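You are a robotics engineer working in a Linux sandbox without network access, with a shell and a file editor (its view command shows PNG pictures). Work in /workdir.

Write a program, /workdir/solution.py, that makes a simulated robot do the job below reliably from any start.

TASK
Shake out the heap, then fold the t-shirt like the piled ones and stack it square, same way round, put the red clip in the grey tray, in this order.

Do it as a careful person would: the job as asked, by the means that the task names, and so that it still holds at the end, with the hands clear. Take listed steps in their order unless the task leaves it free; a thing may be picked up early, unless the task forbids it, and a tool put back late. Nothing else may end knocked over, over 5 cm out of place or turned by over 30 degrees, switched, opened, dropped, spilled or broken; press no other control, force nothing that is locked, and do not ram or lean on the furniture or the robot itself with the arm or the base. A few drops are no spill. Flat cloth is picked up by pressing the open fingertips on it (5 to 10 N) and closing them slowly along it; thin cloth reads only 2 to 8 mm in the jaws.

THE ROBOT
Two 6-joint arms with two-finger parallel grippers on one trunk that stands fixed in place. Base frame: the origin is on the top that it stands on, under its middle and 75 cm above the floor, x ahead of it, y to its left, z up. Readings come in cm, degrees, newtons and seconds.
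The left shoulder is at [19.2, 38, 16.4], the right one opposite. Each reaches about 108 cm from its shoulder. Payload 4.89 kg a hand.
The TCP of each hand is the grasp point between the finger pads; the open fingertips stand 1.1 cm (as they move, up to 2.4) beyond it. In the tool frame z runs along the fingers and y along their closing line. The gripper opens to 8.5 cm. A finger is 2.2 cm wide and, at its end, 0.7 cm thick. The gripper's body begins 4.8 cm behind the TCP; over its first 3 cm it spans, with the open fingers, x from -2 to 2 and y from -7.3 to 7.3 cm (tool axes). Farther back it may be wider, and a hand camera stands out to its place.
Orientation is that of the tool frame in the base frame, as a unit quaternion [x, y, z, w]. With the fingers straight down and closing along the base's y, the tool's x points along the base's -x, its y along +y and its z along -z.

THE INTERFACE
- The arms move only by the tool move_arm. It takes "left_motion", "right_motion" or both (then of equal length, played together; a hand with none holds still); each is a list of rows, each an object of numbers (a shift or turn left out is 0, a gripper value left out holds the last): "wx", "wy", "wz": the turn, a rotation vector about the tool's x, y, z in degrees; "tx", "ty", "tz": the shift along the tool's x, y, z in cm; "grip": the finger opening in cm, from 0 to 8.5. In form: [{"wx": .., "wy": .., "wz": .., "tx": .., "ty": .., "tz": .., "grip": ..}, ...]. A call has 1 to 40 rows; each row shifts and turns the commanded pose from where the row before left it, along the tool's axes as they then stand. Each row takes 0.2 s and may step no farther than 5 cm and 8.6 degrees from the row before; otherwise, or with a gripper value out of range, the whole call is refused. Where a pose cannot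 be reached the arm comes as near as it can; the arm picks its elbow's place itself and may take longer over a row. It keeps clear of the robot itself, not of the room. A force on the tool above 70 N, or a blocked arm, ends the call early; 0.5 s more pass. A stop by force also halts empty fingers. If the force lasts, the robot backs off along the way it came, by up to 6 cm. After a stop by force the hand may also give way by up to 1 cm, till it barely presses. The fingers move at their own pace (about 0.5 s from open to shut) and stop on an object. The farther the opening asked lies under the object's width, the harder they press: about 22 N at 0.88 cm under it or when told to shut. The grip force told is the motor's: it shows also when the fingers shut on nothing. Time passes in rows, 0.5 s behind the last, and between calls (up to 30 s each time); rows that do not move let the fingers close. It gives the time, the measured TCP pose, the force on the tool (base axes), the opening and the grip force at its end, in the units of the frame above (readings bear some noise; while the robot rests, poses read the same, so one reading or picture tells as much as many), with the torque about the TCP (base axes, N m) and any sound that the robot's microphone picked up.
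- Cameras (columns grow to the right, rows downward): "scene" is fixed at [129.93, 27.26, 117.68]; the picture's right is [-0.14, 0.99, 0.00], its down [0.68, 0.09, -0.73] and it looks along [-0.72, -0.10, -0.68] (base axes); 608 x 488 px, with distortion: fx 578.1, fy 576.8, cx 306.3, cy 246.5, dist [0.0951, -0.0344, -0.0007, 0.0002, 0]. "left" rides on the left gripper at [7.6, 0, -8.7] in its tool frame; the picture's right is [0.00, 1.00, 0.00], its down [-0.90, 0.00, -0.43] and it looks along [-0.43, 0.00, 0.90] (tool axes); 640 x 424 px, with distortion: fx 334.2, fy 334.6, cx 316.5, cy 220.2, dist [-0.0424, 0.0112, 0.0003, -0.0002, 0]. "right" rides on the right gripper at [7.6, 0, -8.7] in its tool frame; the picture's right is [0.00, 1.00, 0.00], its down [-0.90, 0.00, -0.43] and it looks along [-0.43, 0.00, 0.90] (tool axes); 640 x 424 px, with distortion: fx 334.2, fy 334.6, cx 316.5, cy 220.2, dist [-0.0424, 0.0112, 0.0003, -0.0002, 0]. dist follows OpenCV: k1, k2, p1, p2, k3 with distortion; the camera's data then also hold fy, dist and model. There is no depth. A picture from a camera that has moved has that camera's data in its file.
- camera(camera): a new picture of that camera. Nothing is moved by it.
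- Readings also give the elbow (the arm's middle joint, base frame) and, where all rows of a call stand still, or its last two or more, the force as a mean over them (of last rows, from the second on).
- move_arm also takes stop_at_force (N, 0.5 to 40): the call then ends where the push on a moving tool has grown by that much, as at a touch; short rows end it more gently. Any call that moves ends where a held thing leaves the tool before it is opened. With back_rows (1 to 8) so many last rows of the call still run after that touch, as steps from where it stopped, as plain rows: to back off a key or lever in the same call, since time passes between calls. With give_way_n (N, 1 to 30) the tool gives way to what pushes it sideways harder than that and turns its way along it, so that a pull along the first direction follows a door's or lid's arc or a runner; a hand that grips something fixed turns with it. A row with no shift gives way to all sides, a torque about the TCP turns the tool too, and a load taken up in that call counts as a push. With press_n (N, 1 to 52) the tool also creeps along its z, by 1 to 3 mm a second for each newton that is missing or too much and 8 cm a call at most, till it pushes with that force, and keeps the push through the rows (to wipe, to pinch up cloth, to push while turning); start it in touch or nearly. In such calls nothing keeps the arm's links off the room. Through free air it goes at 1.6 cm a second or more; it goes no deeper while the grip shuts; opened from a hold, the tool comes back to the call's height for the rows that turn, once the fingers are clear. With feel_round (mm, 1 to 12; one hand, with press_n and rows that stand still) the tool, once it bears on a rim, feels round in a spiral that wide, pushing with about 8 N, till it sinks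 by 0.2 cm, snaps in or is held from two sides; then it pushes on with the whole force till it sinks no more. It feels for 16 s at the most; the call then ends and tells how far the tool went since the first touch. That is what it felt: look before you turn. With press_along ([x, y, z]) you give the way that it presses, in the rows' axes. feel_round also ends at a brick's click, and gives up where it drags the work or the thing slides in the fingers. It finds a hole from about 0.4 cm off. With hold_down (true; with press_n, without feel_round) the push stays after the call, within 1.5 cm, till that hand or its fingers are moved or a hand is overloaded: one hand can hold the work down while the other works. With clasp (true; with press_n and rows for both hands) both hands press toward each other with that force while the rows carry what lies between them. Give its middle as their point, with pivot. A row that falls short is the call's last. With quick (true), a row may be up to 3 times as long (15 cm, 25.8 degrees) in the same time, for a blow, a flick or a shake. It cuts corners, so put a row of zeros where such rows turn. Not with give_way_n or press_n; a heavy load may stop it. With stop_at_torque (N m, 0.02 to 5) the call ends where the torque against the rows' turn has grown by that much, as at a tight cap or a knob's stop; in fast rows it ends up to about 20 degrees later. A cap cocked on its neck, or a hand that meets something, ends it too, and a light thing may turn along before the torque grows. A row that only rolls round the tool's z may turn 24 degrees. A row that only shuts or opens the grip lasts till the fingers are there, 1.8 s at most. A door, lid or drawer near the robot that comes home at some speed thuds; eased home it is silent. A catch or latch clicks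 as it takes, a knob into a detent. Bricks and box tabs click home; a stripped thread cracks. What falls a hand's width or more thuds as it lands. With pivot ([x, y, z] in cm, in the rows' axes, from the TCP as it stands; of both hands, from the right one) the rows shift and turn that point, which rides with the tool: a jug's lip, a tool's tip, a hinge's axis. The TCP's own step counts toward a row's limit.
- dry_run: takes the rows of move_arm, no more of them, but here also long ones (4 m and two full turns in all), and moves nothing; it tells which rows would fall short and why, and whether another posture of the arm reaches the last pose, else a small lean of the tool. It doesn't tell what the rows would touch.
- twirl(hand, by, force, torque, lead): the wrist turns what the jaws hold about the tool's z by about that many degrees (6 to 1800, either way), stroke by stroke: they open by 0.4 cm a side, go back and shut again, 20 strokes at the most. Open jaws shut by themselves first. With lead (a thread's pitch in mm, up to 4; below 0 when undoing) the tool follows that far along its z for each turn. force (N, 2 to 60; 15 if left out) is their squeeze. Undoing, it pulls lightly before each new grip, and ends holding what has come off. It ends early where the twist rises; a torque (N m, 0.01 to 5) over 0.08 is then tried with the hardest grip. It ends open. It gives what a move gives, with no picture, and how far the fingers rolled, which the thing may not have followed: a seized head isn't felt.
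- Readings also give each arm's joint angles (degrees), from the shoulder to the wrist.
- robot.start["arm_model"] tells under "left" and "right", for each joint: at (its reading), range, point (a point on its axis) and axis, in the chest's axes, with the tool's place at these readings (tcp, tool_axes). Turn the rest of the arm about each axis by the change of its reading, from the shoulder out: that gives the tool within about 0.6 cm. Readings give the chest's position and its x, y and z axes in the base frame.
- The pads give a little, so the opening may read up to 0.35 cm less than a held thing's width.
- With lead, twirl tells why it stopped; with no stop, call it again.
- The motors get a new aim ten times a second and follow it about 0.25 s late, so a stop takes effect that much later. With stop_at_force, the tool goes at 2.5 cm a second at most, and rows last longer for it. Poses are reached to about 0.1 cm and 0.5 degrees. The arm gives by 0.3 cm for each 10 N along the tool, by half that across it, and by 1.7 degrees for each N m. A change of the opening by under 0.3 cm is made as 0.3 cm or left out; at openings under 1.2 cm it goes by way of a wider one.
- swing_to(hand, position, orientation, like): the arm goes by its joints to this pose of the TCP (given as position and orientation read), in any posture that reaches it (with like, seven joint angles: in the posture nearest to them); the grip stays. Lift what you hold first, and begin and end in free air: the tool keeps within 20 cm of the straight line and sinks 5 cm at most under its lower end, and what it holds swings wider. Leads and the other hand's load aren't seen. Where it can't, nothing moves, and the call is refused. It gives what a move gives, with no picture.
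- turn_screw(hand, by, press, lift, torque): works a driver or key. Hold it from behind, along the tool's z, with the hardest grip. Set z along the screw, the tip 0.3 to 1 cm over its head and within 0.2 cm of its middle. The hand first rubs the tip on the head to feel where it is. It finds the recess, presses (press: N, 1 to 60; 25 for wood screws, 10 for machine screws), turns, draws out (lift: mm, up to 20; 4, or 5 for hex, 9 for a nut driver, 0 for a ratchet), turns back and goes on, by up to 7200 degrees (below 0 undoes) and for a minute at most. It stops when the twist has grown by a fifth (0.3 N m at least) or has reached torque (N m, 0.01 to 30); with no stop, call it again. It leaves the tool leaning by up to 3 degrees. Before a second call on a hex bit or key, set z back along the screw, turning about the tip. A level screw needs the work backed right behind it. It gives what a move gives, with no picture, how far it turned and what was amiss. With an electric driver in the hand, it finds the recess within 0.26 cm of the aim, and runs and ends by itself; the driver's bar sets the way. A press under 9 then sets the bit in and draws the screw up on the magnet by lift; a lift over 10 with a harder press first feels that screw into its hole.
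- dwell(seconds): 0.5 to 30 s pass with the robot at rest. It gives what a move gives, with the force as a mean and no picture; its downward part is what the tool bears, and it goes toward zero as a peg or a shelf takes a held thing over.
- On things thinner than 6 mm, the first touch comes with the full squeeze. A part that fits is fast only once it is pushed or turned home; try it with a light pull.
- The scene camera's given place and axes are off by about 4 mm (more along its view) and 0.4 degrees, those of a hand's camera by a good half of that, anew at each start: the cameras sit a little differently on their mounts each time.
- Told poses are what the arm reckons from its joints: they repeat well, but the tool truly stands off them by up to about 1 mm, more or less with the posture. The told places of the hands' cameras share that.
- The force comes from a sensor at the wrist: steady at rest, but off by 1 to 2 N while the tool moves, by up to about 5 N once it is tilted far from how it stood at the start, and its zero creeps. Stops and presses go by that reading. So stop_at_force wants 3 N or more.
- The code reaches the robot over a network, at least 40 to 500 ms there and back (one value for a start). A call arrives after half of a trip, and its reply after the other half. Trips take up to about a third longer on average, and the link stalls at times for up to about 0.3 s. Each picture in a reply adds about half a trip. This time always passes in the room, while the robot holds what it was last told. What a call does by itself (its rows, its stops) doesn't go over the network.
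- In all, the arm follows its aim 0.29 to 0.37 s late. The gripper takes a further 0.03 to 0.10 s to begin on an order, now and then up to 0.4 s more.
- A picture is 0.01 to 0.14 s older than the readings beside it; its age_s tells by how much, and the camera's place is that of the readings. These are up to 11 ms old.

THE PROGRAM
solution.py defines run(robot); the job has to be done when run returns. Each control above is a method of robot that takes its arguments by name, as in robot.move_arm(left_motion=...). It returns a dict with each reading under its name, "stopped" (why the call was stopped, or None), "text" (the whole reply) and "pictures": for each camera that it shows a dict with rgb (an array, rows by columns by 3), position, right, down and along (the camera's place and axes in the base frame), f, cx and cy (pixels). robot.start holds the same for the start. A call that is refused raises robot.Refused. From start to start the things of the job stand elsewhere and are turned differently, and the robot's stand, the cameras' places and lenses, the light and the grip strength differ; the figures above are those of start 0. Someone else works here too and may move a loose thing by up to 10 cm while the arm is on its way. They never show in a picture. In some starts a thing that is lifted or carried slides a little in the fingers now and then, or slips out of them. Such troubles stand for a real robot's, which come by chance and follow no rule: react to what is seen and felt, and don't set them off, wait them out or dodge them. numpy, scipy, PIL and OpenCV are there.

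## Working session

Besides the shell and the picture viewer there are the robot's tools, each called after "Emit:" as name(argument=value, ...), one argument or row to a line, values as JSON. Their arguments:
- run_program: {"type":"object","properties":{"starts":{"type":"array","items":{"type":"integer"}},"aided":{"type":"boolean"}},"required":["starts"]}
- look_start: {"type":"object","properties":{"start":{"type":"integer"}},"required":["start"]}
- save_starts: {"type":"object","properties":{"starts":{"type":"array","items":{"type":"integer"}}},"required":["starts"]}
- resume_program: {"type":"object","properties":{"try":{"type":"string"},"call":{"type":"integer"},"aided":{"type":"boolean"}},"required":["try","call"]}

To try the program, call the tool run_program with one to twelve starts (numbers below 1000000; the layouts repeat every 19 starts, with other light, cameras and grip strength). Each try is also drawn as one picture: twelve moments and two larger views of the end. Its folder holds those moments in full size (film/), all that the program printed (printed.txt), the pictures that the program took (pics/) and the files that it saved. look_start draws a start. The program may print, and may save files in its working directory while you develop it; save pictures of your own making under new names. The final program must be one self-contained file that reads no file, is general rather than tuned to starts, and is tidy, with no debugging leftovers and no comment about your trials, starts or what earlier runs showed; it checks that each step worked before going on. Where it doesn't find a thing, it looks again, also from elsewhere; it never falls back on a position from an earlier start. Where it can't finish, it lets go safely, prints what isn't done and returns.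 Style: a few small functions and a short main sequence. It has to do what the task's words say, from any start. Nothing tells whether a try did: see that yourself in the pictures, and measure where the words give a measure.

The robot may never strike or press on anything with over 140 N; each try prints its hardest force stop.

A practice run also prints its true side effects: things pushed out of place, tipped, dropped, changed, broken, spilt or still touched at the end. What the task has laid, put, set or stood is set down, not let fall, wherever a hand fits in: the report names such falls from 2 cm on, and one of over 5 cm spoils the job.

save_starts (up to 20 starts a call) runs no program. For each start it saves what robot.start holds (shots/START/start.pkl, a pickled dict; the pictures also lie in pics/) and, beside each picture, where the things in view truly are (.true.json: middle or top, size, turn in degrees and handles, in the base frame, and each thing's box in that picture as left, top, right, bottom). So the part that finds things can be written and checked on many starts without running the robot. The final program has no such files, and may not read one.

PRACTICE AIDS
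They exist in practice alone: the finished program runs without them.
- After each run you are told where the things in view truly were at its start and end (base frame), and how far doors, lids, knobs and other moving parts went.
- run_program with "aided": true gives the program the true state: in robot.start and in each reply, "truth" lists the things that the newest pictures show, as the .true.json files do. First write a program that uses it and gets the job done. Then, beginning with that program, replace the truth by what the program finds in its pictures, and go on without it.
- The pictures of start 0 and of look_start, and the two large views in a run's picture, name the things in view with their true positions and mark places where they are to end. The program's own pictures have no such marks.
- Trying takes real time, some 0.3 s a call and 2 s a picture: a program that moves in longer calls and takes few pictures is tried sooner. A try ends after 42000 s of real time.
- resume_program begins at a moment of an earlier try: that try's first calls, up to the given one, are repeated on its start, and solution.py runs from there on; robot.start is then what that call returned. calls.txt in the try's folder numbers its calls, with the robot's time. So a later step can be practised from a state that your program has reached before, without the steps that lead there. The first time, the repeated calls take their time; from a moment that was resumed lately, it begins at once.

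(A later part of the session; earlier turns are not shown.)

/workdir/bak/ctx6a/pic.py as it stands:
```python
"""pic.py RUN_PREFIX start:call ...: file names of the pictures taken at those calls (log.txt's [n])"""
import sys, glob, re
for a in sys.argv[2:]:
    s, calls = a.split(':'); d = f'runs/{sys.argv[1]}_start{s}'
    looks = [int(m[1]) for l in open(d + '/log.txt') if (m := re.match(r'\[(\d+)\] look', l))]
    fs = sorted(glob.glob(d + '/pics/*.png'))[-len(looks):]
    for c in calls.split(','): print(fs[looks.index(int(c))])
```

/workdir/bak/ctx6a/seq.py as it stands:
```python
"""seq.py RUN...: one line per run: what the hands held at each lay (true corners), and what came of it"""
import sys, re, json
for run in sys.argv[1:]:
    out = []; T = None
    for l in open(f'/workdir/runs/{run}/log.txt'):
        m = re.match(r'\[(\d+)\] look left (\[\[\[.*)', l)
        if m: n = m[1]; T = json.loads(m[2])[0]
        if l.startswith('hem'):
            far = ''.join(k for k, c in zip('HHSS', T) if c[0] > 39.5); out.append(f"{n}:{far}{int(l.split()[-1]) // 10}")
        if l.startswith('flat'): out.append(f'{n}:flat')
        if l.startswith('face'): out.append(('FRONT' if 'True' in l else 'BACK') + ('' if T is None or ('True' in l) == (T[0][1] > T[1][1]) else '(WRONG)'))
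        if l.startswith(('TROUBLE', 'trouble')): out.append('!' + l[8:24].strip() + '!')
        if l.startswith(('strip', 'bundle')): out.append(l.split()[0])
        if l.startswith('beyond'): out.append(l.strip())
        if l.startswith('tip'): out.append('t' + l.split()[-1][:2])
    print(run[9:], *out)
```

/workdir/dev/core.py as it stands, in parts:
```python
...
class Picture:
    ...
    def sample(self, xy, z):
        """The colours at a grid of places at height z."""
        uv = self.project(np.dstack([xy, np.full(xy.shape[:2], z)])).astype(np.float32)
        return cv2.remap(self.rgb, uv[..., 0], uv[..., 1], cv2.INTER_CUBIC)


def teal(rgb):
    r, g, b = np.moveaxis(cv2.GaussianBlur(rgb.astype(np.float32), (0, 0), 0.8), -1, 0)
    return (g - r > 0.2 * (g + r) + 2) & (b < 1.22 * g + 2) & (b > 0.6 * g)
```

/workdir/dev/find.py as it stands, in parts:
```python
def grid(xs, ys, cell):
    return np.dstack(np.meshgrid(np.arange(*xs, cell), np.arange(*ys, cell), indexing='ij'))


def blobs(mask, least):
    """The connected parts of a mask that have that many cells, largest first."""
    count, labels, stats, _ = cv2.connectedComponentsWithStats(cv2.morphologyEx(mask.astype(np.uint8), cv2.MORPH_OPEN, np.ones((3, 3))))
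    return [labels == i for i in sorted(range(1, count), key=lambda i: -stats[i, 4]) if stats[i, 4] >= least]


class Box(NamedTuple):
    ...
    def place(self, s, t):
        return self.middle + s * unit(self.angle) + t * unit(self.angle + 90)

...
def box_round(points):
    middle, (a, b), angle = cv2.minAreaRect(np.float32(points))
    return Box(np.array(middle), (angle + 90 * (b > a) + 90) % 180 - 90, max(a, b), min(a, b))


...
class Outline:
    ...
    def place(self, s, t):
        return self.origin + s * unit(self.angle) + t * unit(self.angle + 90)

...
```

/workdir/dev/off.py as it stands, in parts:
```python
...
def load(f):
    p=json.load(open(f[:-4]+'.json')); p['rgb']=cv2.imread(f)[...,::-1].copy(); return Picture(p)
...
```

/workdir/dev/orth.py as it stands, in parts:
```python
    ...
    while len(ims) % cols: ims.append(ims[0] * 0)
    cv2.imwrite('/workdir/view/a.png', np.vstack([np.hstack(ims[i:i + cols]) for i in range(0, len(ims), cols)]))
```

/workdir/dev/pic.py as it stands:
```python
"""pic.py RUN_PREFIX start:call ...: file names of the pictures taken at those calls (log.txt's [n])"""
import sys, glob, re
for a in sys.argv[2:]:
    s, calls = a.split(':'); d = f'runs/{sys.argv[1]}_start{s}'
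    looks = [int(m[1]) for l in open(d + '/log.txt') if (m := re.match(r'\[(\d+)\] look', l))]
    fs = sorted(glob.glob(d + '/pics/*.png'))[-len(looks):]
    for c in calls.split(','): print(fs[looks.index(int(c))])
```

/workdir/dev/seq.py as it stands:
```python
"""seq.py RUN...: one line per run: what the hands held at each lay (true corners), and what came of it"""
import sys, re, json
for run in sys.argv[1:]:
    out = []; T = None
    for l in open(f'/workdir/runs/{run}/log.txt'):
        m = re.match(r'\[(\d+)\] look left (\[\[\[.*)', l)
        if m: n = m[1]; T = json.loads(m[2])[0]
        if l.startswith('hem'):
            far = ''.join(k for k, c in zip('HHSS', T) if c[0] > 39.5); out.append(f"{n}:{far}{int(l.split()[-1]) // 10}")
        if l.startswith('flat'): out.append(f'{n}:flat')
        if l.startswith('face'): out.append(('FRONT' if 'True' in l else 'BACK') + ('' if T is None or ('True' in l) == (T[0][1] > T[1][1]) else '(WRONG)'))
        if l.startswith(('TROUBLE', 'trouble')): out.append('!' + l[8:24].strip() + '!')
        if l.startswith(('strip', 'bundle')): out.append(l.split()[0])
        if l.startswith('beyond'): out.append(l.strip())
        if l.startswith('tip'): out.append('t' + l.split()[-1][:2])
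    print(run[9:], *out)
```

Emit:
run_program(
  starts=[62,67,69,72,73,74,75,78,80,83,89,90],
  aided=true,
)

```text
start 62: the program ran to its end; ended at 318 s after 132 calls; force stops 0; side effects: none; picture: runs/040_start62/film.png
truly, at the start (base frame, cm): teal t-shirt middle [26.9, 10.1, 3.7], its own corners (two of the hem, then the upper outer ends) [[18.9, 10.1, 0.2], [26.3, 11.3, 0.1], [31.8, 0.7, 0.1], [21.5, 18.3, 0.1]], the middle of its top edge [35.2, 8.8, 0.5], 19% lying open; red clip middle [34.6, 49.0, 1.6], turned 120.0 degrees; grey tray top [34.0, 38.6, 1.0], turned 4.0 degrees; clip tray middle [34.0, 38.6, 2.0], turned 4.0 degrees; returns board middle [29.6, 43.5, 0.3], turned 97.0 degrees; washcloth middle [17.0, 59.8, 2.2], its own corners [[18.1, 64.6, 0.3], [10.9, 55.8, 0.3], [20.4, 57.7, 3.9], [26.3, 66.8, 0.3]], 28% lying open
truly, at the end (base frame, cm): teal t-shirt middle [28.5, -28.6, 6.3], its own corners (two of the hem, then the upper outer ends) [[20.4, -32.2, 7.0], [20.7, -25.3, 5.3], [23.9, -26.3, 6.3], [25.1, -33.2, 5.9]], the middle of its top edge [18.2, -26.0, 4.9], 27% lying open; red clip middle [32.9, 39.4, 2.0], turned 174.0 degrees; grey tray top [34.0, 38.6, 1.0], turned 4.0 degrees; folded teal t-shirt middle [28.8, -29.5, 3.7], turned 86.0 degrees; stock board middle [29.5, -29.1, 0.3], turned 85.0 degrees; clip tray middle [34.0, 38.6, 2.0], turned 4.0 degrees; returns board middle [29.6, 43.5, 0.3], turned 97.0 degrees; right drawer of the table middle [30.2, 34.0, -9.5], slid to 0.0 (shut 0.0, open 31.0)
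truly, parts that move: right drawer of the table slides from 0 (shut) to 310 (open) mm: 0 at the start, 0 to 0 on the way, 0 at the end; left drawer of the table slides from 0 (shut) to 310 (open) mm: 0 at the start, 0 to 0 on the way, 0 at the end; brown mailer front wall turns from 90 (shut) to 0 (open) degrees: 0 at the start, 0 to 0 on the way, 0 at the end; brown mailer left front ear turns from 90 (shut) to 0 (open) degrees: -0 at the start, -0 to -0 on the way, -0 at the end

start 67: the program ran to its end; ended at 660 s after 335 calls; force stops 0; side effects: none; picture: runs/040_start67/film.png
truly, at the start (base frame, cm): teal t-shirt middle [26.9, 10.1, 3.7], its own corners (two of the hem, then the upper outer ends) [[18.9, 10.1, 0.2], [26.3, 11.3, 0.1], [31.8, 0.7, 0.1], [21.5, 18.3, 0.1]], the middle of its top edge [35.2, 8.8, 0.5], 19% lying open; red clip middle [33.1, 50.9, 1.6], turned 79.0 degrees; grey tray top [32.9, 39.8, 1.0], turned -22.0 degrees; clip tray middle [32.9, 39.8, 2.0], turned -22.0 degrees; returns board middle [29.6, 45.3, 0.3], turned 89.0 degrees; washcloth middle [17.0, 59.8, 2.2], its own corners [[18.1, 64.6, 0.3], [10.9, 55.8, 0.3], [20.4, 57.7, 3.9], [26.3, 66.8, 0.3]], 28% lying open
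truly, at the end (base frame, cm): teal t-shirt middle [42.9, 14.9, 1.8], its own corners (two of the hem, then the upper outer ends) [[44.2, -1.1, 0.4], [44.3, 0.1, 3.4], [38.8, 22.7, 0.1], [33.2, 25.6, 0.1]], the middle of its top edge [43.5, 27.4, 2.1], 37% lying open; red clip middle [33.2, 39.8, 2.0], turned -5.0 degrees; grey tray top [32.9, 39.8, 1.0], turned -22.0 degrees; folded teal t-shirt middle [27.6, -30.4, 3.7], turned 95.0 degrees; folded teal t-shirt middle [27.4, -29.9, 1.6], turned 93.0 degrees; stock board middle [28.3, -29.9, 0.3], turned 94.0 degrees; clip tray middle [32.9, 39.8, 2.0], turned -22.0 degrees; returns board middle [29.6, 45.3, 0.3], turned 89.0 degrees; left drawer of the table middle [30.2, -26.0, -9.5], slid to 0.0 (shut 0.0, open 31.0); right drawer of the table middle [30.2, 34.0, -9.5], slid to 0.0 (shut 0.0, open 31.0)
truly, parts that move: left drawer of the table slides from 0 (shut) to 310 (open) mm: 0 at the start, 0 to 0 on the way, 0 at the end; right drawer of the table slides from 0 (shut) to 310 (open) mm: 0 at the start, 0 to 0 on the way, 0 at the end; brown mailer left front ear turns from 90 (shut) to 0 (open) degrees: -0 at the start, -0 to -0 on the way, -0 at the end; brown mailer front wall turns from 90 (shut) to 0 (open) degrees: 0 at the start, 0 to 0 on the way, 0 at the end; brown mailer right front ear turns from 90 (shut) to 0 (open) degrees: -0 at the start, -0 to -0 on the way, -0 at the end
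Starting on the shirt again: an arm fell short
Starting on the shirt again: the hem did not come to lie open
Starting on the shirt again: the hem did not come to lie open
Starting on the shirt again: the hem did not come to lie open
Not done: the shirt is not folded and stacked

start 69: the program ran to its end; ended at 283 s after 134 calls; force stops 0; side effects: none; picture: runs/040_start69/film.png
truly, at the start (base frame, cm): teal t-shirt middle [26.9, 10.1, 3.7], its own corners (two of the hem, then the upper outer ends) [[18.9, 10.1, 0.2], [26.3, 11.3, 0.1], [31.8, 0.7, 0.1], [21.5, 18.3, 0.1]], the middle of its top edge [35.2, 8.8, 0.5], 19% lying open; red clip middle [31.6, 48.8, 1.6], turned 83.0 degrees; grey tray top [21.4, 43.1, 1.0], turned 96.0 degrees; folded teal t-shirt middle [30.7, -27.5, 3.7], turned 108.0 degrees; washcloth middle [17.0, 59.8, 2.2], its own corners [[18.1, 64.6, 0.3], [10.9, 55.8, 0.3], [20.4, 57.7, 3.9], [26.3, 66.8, 0.3]], 28% lying open; folded teal t-shirt middle [30.4, -27.0, 1.6], turned 106.0 degrees; stock board middle [31.2, -26.8, 0.3], turned 107.0 degrees; returns board middle [26.6, 43.7, 0.3], turned 96.0 degrees
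truly, at the end (base frame, cm): teal t-shirt middle [30.7, -26.8, 6.1], its own corners (two of the hem, then the upper outer ends) [[23.5, -32.1, 5.5], [21.3, -26.9, 5.7], [26.8, -29.4, 5.4], [25.7, -29.9, 5.5]], the middle of its top edge [20.1, -29.2, 4.9], 27% lying open; red clip middle [21.6, 43.4, 2.0], turned 5.0 degrees; grey tray top [21.4, 43.1, 1.0], turned 96.0 degrees; folded teal t-shirt middle [30.8, -27.4, 3.7], turned 108.0 degrees; folded teal t-shirt middle [30.5, -26.9, 1.6], turned 105.0 degrees; stock board middle [31.2, -26.8, 0.3], turned 107.0 degrees; returns board middle [26.6, 43.7, 0.3], turned 96.0 degrees; clip tray middle [21.4, 43.1, 2.0], turned 96.0 degrees; left drawer of the table middle [30.2, -26.0, -9.5], slid to 0.0 (shut 0.0, open 31.0); right drawer of the table middle [30.2, 34.0, -9.5], slid to 0.0 (shut 0.0, open 31.0)
truly, parts that move: left drawer of the table slides from 0 (shut) to 310 (open) mm: 0 at the start, 0 to 0 on the way, 0 at the end; right drawer of the table slides from 0 (shut) to 310 (open) mm: 0 at the start, 0 to 0 on the way, 0 at the end; brown mailer left front ear turns from 90 (shut) to 0 (open) degrees: -0 at the start, -0 to -0 on the way, -0 at the end; brown mailer front wall turns from 90 (shut) to 0 (open) degrees: 0 at the start, 0 to 0 on the way, 0 at the end; brown mailer right front ear turns from 90 (shut) to 0 (open) degrees: -0 at the start, -0 to -0 on the way, -0 at the end; brown mailer right outer wall turns from 90 (shut) to 0 (open) degrees: -0 at the start, -0 to -0 on the way, -0 at the end; brown mailer right inner wall turns from 90 (shut) to 0 (open) degrees: 0 at the start, 0 to 0 on the way, 0 at the end

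start 72: the program ran to its end; ended at 282 s after 130 calls; force stops 0; side effects: none; picture: runs/040_start72/film.png
truly, at the start (base frame, cm): teal t-shirt middle [26.1, 9.9, 3.7], its own corners (two of the hem, then the upper outer ends) [[34.1, 9.9, 0.2], [26.7, 8.7, 0.1], [21.2, 19.3, 0.1], [31.5, 1.7, 0.1]], the middle of its top edge [17.8, 11.2, 0.5], 19% lying open; red clip middle [38.9, 48.6, 1.6], turned 111.0 degrees; grey tray top [24.5, 44.7, 1.0], turned 85.0 degrees; washcloth middle [17.0, 59.8, 2.2], its own corners [[18.1, 64.6, 0.3], [10.9, 55.8, 0.3], [20.4, 57.7, 3.9], [26.3, 66.8, 0.3]], 28% lying open; clip tray middle [24.5, 44.7, 2.0], turned 85.0 degrees; returns board middle [29.7, 44.2, 0.3], turned 85.0 degrees; folded teal t-shirt middle [30.0, -30.4, 3.7], turned 92.0 degrees
truly, at the end (base frame, cm): teal t-shirt middle [31.4, -30.1, 6.0], its own corners (two of the hem, then the upper outer ends) [[21.5, -36.0, 5.7], [21.1, -27.3, 6.3], [26.1, -28.8, 5.8], [26.8, -36.3, 6.7]], the middle of its top edge [21.3, -29.5, 5.9], 26% lying open; red clip middle [24.6, 45.0, 2.0], turned -172.0 degrees; grey tray top [24.6, 44.7, 1.0], turned 85.0 degrees; folded teal t-shirt middle [30.0, -30.4, 3.7], turned 92.0 degrees; folded teal t-shirt middle [30.1, -29.7, 1.6], turned 90.0 degrees; stock board middle [30.7, -29.9, 0.3], turned 91.0 degrees; returns board middle [29.7, 44.2, 0.3], turned 85.0 degrees; clip tray middle [24.6, 44.7, 2.0], turned 85.0 degrees; right drawer of the table middle [30.2, 34.0, -9.5], slid to 0.0 (shut 0.0, open 31.0)
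truly, parts that move: right drawer of the table slides from 0 (shut) to 310 (open) mm: 0 at the start, 0 to 0 on the way, 0 at the end; left drawer of the table slides from 0 (shut) to 310 (open) mm: 0 at the start, 0 to 0 on the way, 0 at the end; brown mailer front wall turns from 90 (shut) to 0 (open) degrees: 0 at the start, 0 to 0 on the way, 0 at the end; brown mailer right front ear turns from 90 (shut) to 0 (open) degrees: -0 at the start, -0 to -0 on the way, -0 at the end; brown mailer left front ear turns from 90 (shut) to 0 (open) degrees: -0 at the start, -0 to -0 on the way, -0 at the end

start 73: the program ran to its end; ended at 286 s after 132 calls; force stops 0; side effects: none; picture: runs/040_start73/film.png
truly, at the start (base frame, cm): teal t-shirt middle [26.9, 10.1, 3.7], its own corners (two of the hem, then the upper outer ends) [[18.9, 10.1, 0.2], [26.3, 11.3, 0.1], [31.8, 0.7, 0.1], [21.5, 18.3, 0.1]], the middle of its top edge [35.2, 8.8, 0.5], 19% lying open; red clip middle [36.9, 51.6, 1.5], turned -24.0 degrees; grey tray top [26.9, 43.7, 1.0], turned -94.0 degrees; returns board middle [30.5, 45.0, 0.3], turned 90.0 degrees; clip tray middle [26.9, 43.7, 2.0], turned -94.0 degrees; washcloth middle [17.0, 59.8, 2.2], its own corners [[18.1, 64.6, 0.3], [10.9, 55.8, 0.3], [20.4, 57.7, 3.9], [26.3, 66.8, 0.3]], 28% lying open; folded teal t-shirt middle [33.3, -28.4, 3.7], turned 92.0 degrees; folded teal t-shirt middle [33.3, -27.7, 1.6], turned 90.0 degrees; stock board middle [34.0, -27.9, 0.3], turned 91.0 degrees
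truly, at the end (base frame, cm): teal t-shirt middle [34.5, -27.7, 6.0], its own corners (two of the hem, then the upper outer ends) [[23.8, -33.9, 5.7], [22.3, -24.3, 6.2], [33.1, -29.5, 5.7], [28.8, -30.8, 6.0]], the middle of its top edge [24.8, -26.6, 5.8], 28% lying open; red clip middle [27.3, 43.7, 2.0], turned 7.0 degrees; grey tray top [26.8, 43.7, 1.0], turned -94.0 degrees; folded teal t-shirt middle [33.3, -28.4, 3.7], turned 92.0 degrees; folded teal t-shirt middle [33.3, -27.7, 1.6], turned 90.0 degrees; stock board middle [34.0, -27.9, 0.3], turned 91.0 degrees; clip tray middle [26.8, 43.7, 2.0], turned -94.0 degrees; returns board middle [30.5, 45.0, 0.3], turned 90.0 degrees; left drawer of the table middle [30.2, -26.0, -9.5], slid to 0.0 (shut 0.0, open 31.0); right drawer of the table middle [30.2, 34.0, -9.5], slid to 0.0 (shut 0.0, open 31.0)
truly, parts that move: left drawer of the table slides from 0 (shut) to 310 (open) mm: 0 at the start, 0 to 0 on the way, 0 at the end; right drawer of the table slides from 0 (shut) to 310 (open) mm: 0 at the start, 0 to 0 on the way, 0 at the end; brown mailer left front ear turns from 90 (shut) to 0 (open) degrees: -0 at the start, -0 to -0 on the way, -0 at the end; brown mailer front wall turns from 90 (shut) to 0 (open) degrees: 0 at the start, 0 to 0 on the way, 0 at the end; brown mailer right front ear turns from 90 (shut) to 0 (open) degrees: -0 at the start, -0 to -0 on the way, -0 at the end

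start 74: the program ran to its end; ended at 271 s after 132 calls; force stops 0; side effects: none; picture: runs/040_start74/film.png
truly, at the start (base frame, cm): teal t-shirt middle [26.1, 19.9, 3.7], its own corners (two of the hem, then the upper outer ends) [[34.1, 19.9, 0.2], [26.7, 18.7, 0.1], [21.2, 29.3, 0.1], [31.5, 11.7, 0.1]], the middle of its top edge [17.8, 21.2, 0.5], 19% lying open; red clip middle [40.5, 61.8, 1.5], turned -3.0 degrees; grey tray top [30.4, 51.3, 1.0], turned 136.0 degrees; washcloth middle [17.0, 69.8, 2.2], its own corners [[18.1, 74.6, 0.3], [10.9, 65.8, 0.3], [20.4, 67.7, 3.9], [26.3, 76.8, 0.3]], 28% lying open; clip tray middle [30.4, 51.3, 2.0], turned 136.0 degrees; returns board middle [32.6, 55.4, 0.3], turned 89.0 degrees; folded teal t-shirt middle [29.0, -17.1, 3.7], turned 62.0 degrees; folded teal t-shirt middle [29.7, -16.9, 1.6], turned 59.0 degrees; stock board middle [29.9, -17.0, 0.3], turned 61.0 degrees
truly, at the end (base frame, cm): teal t-shirt middle [30.6, -17.2, 6.3], its own corners (two of the hem, then the upper outer ends) [[20.5, -15.8, 5.7], [23.9, -8.6, 5.8], [26.4, -16.9, 5.4], [27.3, -14.9, 6.0]], the middle of its top edge [22.5, -11.8, 5.3], 25% lying open; red clip middle [30.4, 51.4, 2.0], turned 24.0 degrees; grey tray top [30.4, 51.3, 1.0], turned 136.0 degrees; folded teal t-shirt middle [29.0, -17.1, 3.7], turned 62.0 degrees; folded teal t-shirt middle [29.7, -16.9, 1.6], turned 59.0 degrees; stock board middle [29.9, -17.0, 0.3], turned 61.0 degrees; left drawer of the table middle [30.2, -16.0, -9.5], slid to 0.0 (shut 0.0, open 31.0); clip tray middle [30.4, 51.3, 2.0], turned 136.0 degrees; returns board middle [32.6, 55.4, 0.3], turned 89.0 degrees; right drawer of the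 table middle [30.2, 44.0, -9.5], slid to 0.0 (shut 0.0, open 31.0)
truly, parts that move: left drawer of the table slides from 0 (shut) to 310 (open) mm: 0 at the start, 0 to 0 on the way, 0 at the end; right drawer of the table slides from 0 (shut) to 310 (open) mm: 0 at the start, 0 to 0 on the way, 0 at the end; brown mailer left front ear turns from 90 (shut) to 0 (open) degrees: -0 at the start, -0 to -0 on the way, -0 at the end; brown mailer front wall turns from 90 (shut) to 0 (open) degrees: 0 at the start, 0 to 0 on the way, 0 at the end; brown mailer right front ear turns from 90 (shut) to 0 (open) degrees: -0 at the start, -0 to -0 on the way, -0 at the end

start 75: the program ran to its end; ended at 540 s after 231 calls; force stops 0; side effects: none; picture: runs/040_start75/film.png
truly, at the start (base frame, cm): teal t-shirt middle [26.9, 10.1, 3.7], its own corners (two of the hem, then the upper outer ends) [[18.9, 10.1, 0.2], [26.3, 11.3, 0.1], [31.8, 0.7, 0.1], [21.5, 18.3, 0.1]], the middle of its top edge [35.2, 8.8, 0.5], 19% lying open; red clip middle [39.2, 43.2, 1.6], turned -31.0 degrees; grey tray top [23.1, 43.6, 1.0], turned 90.0 degrees; washcloth middle [17.0, 59.8, 2.2], its own corners [[18.1, 64.6, 0.3], [10.9, 55.8, 0.3], [20.4, 57.7, 3.9], [26.3, 66.8, 0.3]], 28% lying open; clip tray middle [23.1, 43.6, 2.0], turned 90.0 degrees; returns board middle [28.3, 43.6, 0.3], turned 90.0 degrees
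truly, at the end (base frame, cm): teal t-shirt middle [31.2, -29.5, 6.0], its own corners (two of the hem, then the upper outer ends) [[23.1, -37.0, 6.1], [20.0, -28.1, 6.4], [24.9, -27.7, 6.2], [26.8, -35.4, 6.2]], the middle of its top edge [21.6, -32.2, 5.3], 26% lying open; red clip middle [22.9, 43.5, 2.0], turned 5.0 degrees; grey tray top [23.1, 43.6, 1.0], turned 90.0 degrees; folded teal t-shirt middle [30.8, -30.1, 3.7], turned 106.0 degrees; folded teal t-shirt middle [30.5, -29.8, 1.6], turned 103.0 degrees; stock board middle [31.3, -29.4, 0.3], turned 105.0 degrees; returns board middle [28.3, 43.6, 0.3], turned 90.0 degrees; clip tray middle [23.1, 43.6, 2.0], turned 90.0 degrees; left drawer of the table middle [30.2, -26.0, -9.5], slid to 0.0 (shut 0.0, open 31.0); right drawer of the table middle [30.2, 34.0, -9.5], slid to 0.0 (shut 0.0, open 31.0)
truly, parts that move: left drawer of the table slides from 0 (shut) to 310 (open) mm: 0 at the start, 0 to 0 on the way, 0 at the end; right drawer of the table slides from 0 (shut) to 310 (open) mm: 0 at the start, 0 to 0 on the way, 0 at the end; brown mailer left front ear turns from 90 (shut) to 0 (open) degrees: -0 at the start, -0 to -0 on the way, -0 at the end; brown mailer front wall turns from 90 (shut) to 0 (open) degrees: 0 at the start, 0 to 0 on the way, 0 at the end; brown mailer right front ear turns from 90 (shut) to 0 (open) degrees: -0 at the start, -0 to -0 on the way, -0 at the end
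Starting on the shirt again: the hem did not come to lie open

start 78: the program ran to its end; ended at 299 s after 132 calls; force stops 0; side effects: none; picture: runs/040_start78/film.png
truly, at the start (base frame, cm): teal t-shirt middle [26.1, 14.9, 3.7], its own corners (two of the hem, then the upper outer ends) [[34.1, 14.9, 0.2], [26.7, 13.7, 0.1], [21.2, 24.3, 0.1], [31.5, 6.7, 0.1]], the middle of its top edge [17.8, 16.2, 0.5], 19% lying open; red clip middle [38.9, 54.7, 1.6], turned 143.0 degrees; grey tray top [25.0, 45.5, 1.0], turned 104.0 degrees; returns board middle [30.1, 46.8, 0.3], turned 104.0 degrees; clip tray middle [25.0, 45.5, 2.0], turned 104.0 degrees; washcloth middle [17.0, 64.8, 2.2], its own corners [[18.1, 69.6, 0.3], [10.9, 60.8, 0.3], [20.4, 62.7, 3.9], [26.3, 71.8, 0.3]], 28% lying open; right drawer of the table middle [30.2, 39.0, -9.5], slid to 0.0 (shut 0.0, open 31.0)
truly, at the end (base frame, cm): teal t-shirt middle [29.4, -23.1, 6.2], its own corners (two of the hem, then the upper outer ends) [[19.1, -23.8, 6.1], [20.5, -18.4, 6.6], [25.3, -19.2, 7.0], [23.1, -25.4, 6.6]], the middle of its top edge [19.2, -21.4, 6.5], 25% lying open; red clip middle [24.9, 45.7, 2.0], turned -169.0 degrees; grey tray top [25.0, 45.5, 1.0], turned 104.0 degrees; folded teal t-shirt middle [28.6, -23.0, 3.7], turned 78.0 degrees; folded teal t-shirt middle [29.0, -21.9, 1.6], turned 76.0 degrees; stock board middle [29.2, -22.7, 0.3], turned 77.0 degrees; clip tray middle [25.0, 45.5, 2.0], turned 104.0 degrees; returns board middle [30.1, 46.8, 0.3], turned 104.0 degrees; left drawer of the table middle [30.2, -21.0, -9.5], slid to 0.0 (shut 0.0, open 31.0); right drawer of the table middle [30.2, 39.0, -9.5], slid to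 0.0 (shut 0.0, open 31.0)
truly, parts that move: right drawer of the table slides from 0 (shut) to 310 (open) mm: 0 at the start, 0 to 0 on the way, 0 at the end; left drawer of the table slides from 0 (shut) to 310 (open) mm: 0 at the start, 0 to 0 on the way, 0 at the end; brown mailer front wall turns from 90 (shut) to 0 (open) degrees: 0 at the start, 0 to 0 on the way, 0 at the end; brown mailer right front ear turns from 90 (shut) to 0 (open) degrees: -0 at the start, -0 to -0 on the way, -0 at the end; brown mailer left front ear turns from 90 (shut) to 0 (open) degrees: -0 at the start, -0 to -0 on the way, -0 at the end

start 80: the program ran to its end; ended at 604 s after 279 calls; force stops 0; side effects: none; picture: runs/040_start80/film.png
truly, at the start (base frame, cm): teal t-shirt middle [37.8, 67.1, 3.7], its own corners (two of the hem, then the upper outer ends) [[37.3, 75.0, 0.2], [38.9, 67.8, 0.1], [28.8, 61.6, 0.1], [45.7, 73.1, 0.2]], the middle of its top edge [37.1, 58.7, 0.5], 19% lying open; red clip middle [36.5, 50.5, 1.6], turned 0.0 degrees; grey tray top [24.8, 44.6, 1.0], turned -17.0 degrees; washcloth middle [12.0, 64.8, 2.2], its own corners [[13.1, 69.6, 0.3], [5.9, 60.8, 0.3], [15.4, 62.7, 3.9], [21.3, 71.8, 0.3]], 28% lying open; returns board middle [27.0, 47.2, 0.3], turned 101.0 degrees; clip tray middle [24.8, 44.6, 2.0], turned -17.0 degrees; folded teal t-shirt middle [26.3, -20.9, 3.7], turned 103.0 degrees; folded teal t-shirt middle [26.1, -20.7, 1.6], turned 101.0 degrees; stock board middle [26.9, -20.3, 0.3], turned 102.0 degrees
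truly, at the end (base frame, cm): teal t-shirt middle [26.7, -20.6, 6.1], its own corners (two of the hem, then the upper outer ends) [[19.5, -24.6, 6.3], [16.3, -18.1, 6.0], [23.6, -21.8, 6.0], [24.0, -26.5, 8.1]], the middle of its top edge [15.6, -22.9, 4.9], 30% lying open; red clip middle [24.0, 44.8, 2.0], turned 9.0 degrees; grey tray top [24.8, 44.6, 1.0], turned -17.0 degrees; folded teal t-shirt middle [26.3, -20.9, 3.7], turned 103.0 degrees; folded teal t-shirt middle [26.1, -20.7, 1.6], turned 101.0 degrees; stock board middle [26.9, -20.3, 0.3], turned 102.0 degrees; clip tray middle [24.8, 44.6, 2.0], turned -17.0 degrees; returns board middle [27.0, 47.2, 0.3], turned 101.0 degrees; left drawer of the table middle [25.2, -21.0, -9.5], slid to 0.0 (shut 0.0, open 31.0); right drawer of the table middle [25.2, 39.0, -9.5], slid to 0.0 (shut 0.0, open 31.0)
truly, parts that move: left drawer of the table slides from 0 (shut) to 310 (open) mm: 0 at the start, 0 to 0 on the way, 0 at the end; right drawer of the table slides from 0 (shut) to 310 (open) mm: 0 at the start, 0 to 0 on the way, 0 at the end; brown mailer front wall turns from 90 (shut) to 0 (open) degrees: 0 at the start, 0 to 0 on the way, 0 at the end; brown mailer right front ear turns from 90 (shut) to 0 (open) degrees: -0 at the start, -0 to -0 on the way, -0 at the end; brown mailer left front ear turns from 90 (shut) to 0 (open) degrees: -0 at the start, -0 to -0 on the way, -0 at the end
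Starting on the shirt again: the hem did not come to lie open
Starting on the shirt again: the hem did not come to lie open

start 83: the program ran to its end; ended at 301 s after 130 calls; force stops 0; side effects: none; picture: runs/040_start83/film.png
truly, at the start (base frame, cm): teal t-shirt middle [26.1, 19.9, 3.7], its own corners (two of the hem, then the upper outer ends) [[34.1, 19.9, 0.2], [26.7, 18.7, 0.1], [21.2, 29.3, 0.1], [31.5, 11.7, 0.1]], the middle of its top edge [17.8, 21.2, 0.5], 19% lying open; red clip middle [34.0, 61.5, 1.4], turned 0.0 degrees; grey tray top [28.7, 50.3, 1.0], turned 93.0 degrees; washcloth middle [17.0, 69.8, 2.2], its own corners [[18.1, 74.6, 0.3], [10.9, 65.8, 0.3], [20.4, 67.7, 3.9], [26.3, 76.8, 0.3]], 28% lying open; clip tray middle [28.7, 50.3, 2.0], turned 93.0 degrees; returns board middle [32.0, 54.5, 0.3], turned 91.0 degrees; folded teal t-shirt middle [30.1, -18.5, 3.7], turned 80.0 degrees; folded teal t-shirt middle [30.4, -17.2, 1.6], turned 78.0 degrees; stock board middle [30.9, -18.1, 0.3], turned 79.0 degrees
truly, at the end (base frame, cm): teal t-shirt middle [31.4, -18.2, 6.1], its own corners (two of the hem, then the upper outer ends) [[20.8, -20.3, 5.9], [21.2, -13.3, 5.7], [28.2, -19.0, 5.6], [26.7, -17.0, 6.2]], the middle of its top edge [21.1, -17.2, 6.0], 25% lying open; red clip middle [29.0, 50.6, 2.0], turned 26.0 degrees; grey tray top [28.7, 50.3, 1.0], turned 93.0 degrees; folded teal t-shirt middle [30.3, -18.4, 3.7], turned 80.0 degrees; folded teal t-shirt middle [30.6, -17.2, 1.6], turned 77.0 degrees; stock board middle [30.9, -18.1, 0.3], turned 79.0 degrees; left drawer of the table middle [30.2, -16.0, -9.5], slid to 0.0 (shut 0.0, open 31.0); clip tray middle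 [28.7, 50.3, 2.0], turned 93.0 degrees; returns board middle [32.0, 54.5, 0.3], turned 91.0 degrees; right drawer of the table middle [30.2, 44.0, -9.5], slid to 0.0 (shut 0.0, open 31.0)
truly, parts that move: left drawer of the table slides from 0 (shut) to 310 (open) mm: 0 at the start, 0 to 0 on the way, 0 at the end; right drawer of the table slides from 0 (shut) to 310 (open) mm: 0 at the start, 0 to 0 on the way, 0 at the end; brown mailer left front ear turns from 90 (shut) to 0 (open) degrees: -0 at the start, -0 to -0 on the way, -0 at the end; brown mailer front wall turns from 90 (shut) to 0 (open) degrees: 0 at the start, 0 to 0 on the way, 0 at the end; brown mailer right front ear turns from 90 (shut) to 0 (open) degrees: -0 at the start, -0 to -0 on the way, -0 at the end; brown mailer right outer wall turns from 90 (shut) to 0 (open) degrees: -0 at the start, -0 to -0 on the way, -0 at the end

start 89: the program ran to its end; ended at 309 s after 130 calls; force stops 0; side effects: none; picture: runs/040_start89/film.png
truly, at the start (base frame, cm): teal t-shirt middle [26.9, 20.1, 3.7], its own corners (two of the hem, then the upper outer ends) [[18.9, 20.1, 0.2], [26.3, 21.3, 0.1], [31.8, 10.7, 0.1], [21.5, 28.3, 0.1]], the middle of its top edge [35.2, 18.8, 0.5], 19% lying open; red clip middle [38.5, 54.8, 1.6], turned -153.0 degrees; grey tray top [30.2, 43.8, 0.9], turned 87.0 degrees; washcloth middle [17.0, 69.8, 2.2], its own corners [[18.1, 74.6, 0.3], [10.9, 65.8, 0.3], [20.4, 67.7, 3.9], [26.3, 76.8, 0.3]], 28% lying open; returns board middle [29.0, 51.8, 0.3], turned 100.0 degrees; clip tray middle [30.2, 43.7, 1.8], turned 87.0 degrees; folded teal t-shirt middle [32.6, -18.6, 3.7], turned 96.0 degrees; folded teal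 t-shirt middle [32.4, -18.1, 1.6], turned 94.0 degrees; stock board middle [33.3, -18.0, 0.3], turned 95.0 degrees
truly, at the end (base frame, cm): teal t-shirt middle [33.0, -18.4, 6.3], its own corners (two of the hem, then the upper outer ends) [[26.6, -26.6, 5.5], [24.5, -13.4, 5.4], [29.9, -19.0, 5.6], [27.0, -23.4, 6.3]], the middle of its top edge [21.9, -18.6, 4.9], 30% lying open; red clip middle [29.8, 44.5, 1.9], turned -175.0 degrees; grey tray top [30.2, 43.8, 0.9], turned 87.0 degrees; folded teal t-shirt middle [32.6, -18.6, 3.7], turned 96.0 degrees; folded teal t-shirt middle [32.4, -18.1, 1.6], turned 94.0 degrees; stock board middle [33.3, -18.0, 0.3], turned 95.0 degrees; clip tray middle [30.2, 43.8, 1.8], turned 87.0 degrees; left drawer of the table middle [30.2, -16.0, -9.5], slid to 0.0 (shut 0.0, open 31.0); returns board middle [29.0, 51.8, 0.3], turned 100.0 degrees; right drawer of the table middle [30.2, 44.0, -9.5], slid to 0.0 (shut 0.0, open 31.0)
truly, parts that move: left drawer of the table slides from 0 (shut) to 310 (open) mm: 0 at the start, 0 to 0 on the way, 0 at the end; right drawer of the table slides from 0 (shut) to 310 (open) mm: 0 at the start, 0 to 0 on the way, 0 at the end; brown mailer front wall turns from 90 (shut) to 0 (open) degrees: 0 at the start, 0 to 0 on the way, 0 at the end; brown mailer left front ear turns from 90 (shut) to 0 (open) degrees: -0 at the start, -0 to -0 on the way, -0 at the end

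start 90: the program ran to its end; ended at 300 s after 141 calls; force stops 0; side effects: none; picture: runs/040_start90/film.png
truly, at the start (base frame, cm): teal t-shirt middle [26.9, 20.1, 3.7], its own corners (two of the hem, then the upper outer ends) [[18.9, 20.2, 0.2], [26.2, 21.3, 0.1], [31.8, 10.8, 0.1], [21.5, 28.4, 0.1]], the middle of its top edge [35.2, 18.8, 0.5], 19% lying open; red clip middle [39.2, 52.7, 1.6], turned 142.0 degrees; grey tray top [25.5, 53.9, 1.0], turned 90.0 degrees; washcloth middle [16.9, 69.8, 2.2], its own corners [[18.0, 74.6, 0.3], [10.9, 65.8, 0.3], [20.4, 67.7, 3.9], [26.3, 76.8, 0.3]], 28% lying open; clip tray middle [25.5, 53.9, 2.0], turned 90.0 degrees; returns board middle [30.7, 53.9, 0.3], turned 90.0 degrees; folded teal t-shirt middle [27.7, -15.3, 3.7], turned 64.0 degrees; folded teal t-shirt middle [28.3, -15.1, 1.6], turned 62.0 degrees; stock board middle [28.6, -15.2, 0.3], turned 63.0 degrees
truly, at the end (base frame, cm): teal t-shirt middle [29.0, -14.4, 6.2], its own corners (two of the hem, then the upper outer ends) [[17.8, -16.3, 5.6], [22.6, -7.6, 6.2], [26.2, -8.0, 6.9], [23.2, -13.8, 6.3]], the middle of its top edge [20.4, -8.9, 5.1], 27% lying open; red clip middle [24.8, 54.1, 2.0], turned -147.0 degrees; grey tray top [25.5, 54.0, 1.0], turned 90.0 degrees; folded teal t-shirt middle [27.7, -15.3, 3.7], turned 64.0 degrees; folded teal t-shirt middle [28.4, -15.1, 1.6], turned 62.0 degrees; stock board middle [28.6, -15.2, 0.3], turned 63.0 degrees; left drawer of the table middle [30.2, -16.0, -9.5], slid to 0.0 (shut 0.0, open 31.0); returns board middle [30.7, 53.9, 0.3], turned 90.0 degrees; clip tray middle [25.5, 54.0, 2.0], turned 90.0 degrees; right drawer of the table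 middle [30.2, 44.0, -9.5], slid to 0.0 (shut 0.0, open 31.0)
truly, parts that move: left drawer of the table slides from 0 (shut) to 310 (open) mm: 0 at the start, 0 to 0 on the way, 0 at the end; right drawer of the table slides from 0 (shut) to 310 (open) mm: 0 at the start, 0 to 0 on the way, 0 at the end; brown mailer left outer wall turns from 90 (shut) to 0 (open) degrees: -0 at the start, -0 to -0 on the way, -0 at the end; brown mailer left front ear turns from 90 (shut) to 0 (open) degrees: -0 at the start, -0 to -0 on the way, -0 at the end; brown mailer front wall turns from 90 (shut) to 0 (open) degrees: 0 at the start, 0 to 0 on the way, 0 at the end; brown mailer right inner wall turns from 90 (shut) to 0 (open) degrees: 0 at the start, 0 to 0 on the way, 0 at the end; brown mailer right outer wall turns from 90 (shut) to 0 (open) degrees: -0 at the start, -0 to -0 on the way, -0 at the end; brown mailer right front ear turns from 90 (shut) to 0 (open) degrees: -0 at the start, -0 to -0 on the way, -0 at the end
```

```bash
cd /workdir; mkdir -p bak/ctx6b; cp dev/*.py bak/ctx6b/; python3 dev/seq.py $(ls -d runs/040_start* | xargs -n1 basename); grep -h 'out of\|short by' runs/040_start*/log.txt | cut -c1-260; cat > dev/finals.py <<'EOF'
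"""finals.py RUNPREFIX: the last right-hand picture of each start, squared to the pile -> view/a.png"""
exec(open('/workdir/dev/sim.py').read())
import re
ims=[]
for d in sorted(glob.glob(f'/workdir/runs/{sys.argv[1]}_start*'), key=lambda d:int(d.split('start')[-1])):
    f=sorted(glob.glob(d+'/pics/*right.png'))[-1]; p=load(f)
    xy=grid((10,50),(p.eye[1]-22,p.eye[1]+22),0.15); b=blobs(teal(p.sample(xy,5.5)),3000)
    if not b: continue
    box=box_round(xy[b[0]]); st=grid((-14,14),(-13,13),0.11)
    im=p.sample(box.place(st[...,:1],st[...,1:]),5.5)[...,::-1].astype(float); im=np.clip(im*150/np.median(im[60:-60,60:-60,1]),0,255).astype(np.uint8).copy()
    cv2.putText(im,d.split('start')[-1]+f' {box.length:.1f}x{box.width:.1f} fill {b[0].sum()*.0225/box.length/box.width:.2f}',(3,12),0,0.42,(0,0,160),1); ims.append(im)
while len(ims)%6: ims.append(ims[0]*0)
cv2.imwrite('/workdir/view/a.png',np.vstack([np.hstack(ims[i:i+6]) for i in range(0,len(ims),6)]))
EOF
cd dev; python3 finals.py 040
```

```text
62 t23 t46 41:HS81 54:SS82 66:flat BACK strip bundle beyond [ 1.2 -0.2 -0.   2.4]
67 t24 t41 43:HS83 56:SS86 68:flat BACK strip bundle !an arm fell shor! t31 t34 t36 t37 t38 180:HH54 !the hem did not! t26 t40 226:H63 239:HS50 !the hem did not! t29 t37 t36 t34 t43 314:HH52 !the hem did not!
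69 t23 t44 41:HS72 54:SS85 66:flat BACK strip bundle beyond [ 0.7 -0.1 -0.1  1.5]
72 t28 t43 41:HS78 54:SS76 68:flat BACK strip bundle beyond [-0.4  0.4  0.9  1.3]
73 t24 t42 43:HS88 56:SS87 70:flat BACK strip bundle beyond [0.4 0.1 1.3 2. ]
74 t28 t43 43:HS80 56:SS80 70:flat BACK strip bundle beyond [-0.   0.8 -0.   0.9]
75 t25 t41 43:HHSS47 !the hem did not! t36 t32 t30 t37 t40 119:HS94 132:SS84 144:flat 157:SS79 169:flat BACK strip bundle beyond [ 0.8 -0.2  0.9  1. ]
78 t25 t43 43:HS89 56:SS90 68:flat BACK strip bundle beyond [-0.3  0.2  0.7  0.1]
80 t22 t46 41:52 !the hem did not! t20 t44 99:61 112:63 !the hem did not! t40 t35 t44 164:71 177:66 189:flat FRONT 202:HS100 217:flat BACK strip bundle beyond [ 1.6 -0.2  1.7  2.4]
83 t28 t43 41:HS74 54:SS85 68:flat BACK strip bundle beyond [-0.3  0.4  0.6  0.3]
89 t24 t42 43:HS73 56:SS88 68:flat BACK strip bundle beyond [1.4 0.1 1.4 2.1]
90 t22 t36 t45 50:HS71 63:SS84 75:flat BACK strip bundle beyond [0.7 0.  0.7 1.3]
[107] t=231 L15.7,-24.3,24.4 F4 w0.68 R16.6,-37.0,23.3 F0 w0.65  left hand n: row 15 (row 15: the arm would meet the other arm; short by 1.1 cm and 0.0 degrees)
```

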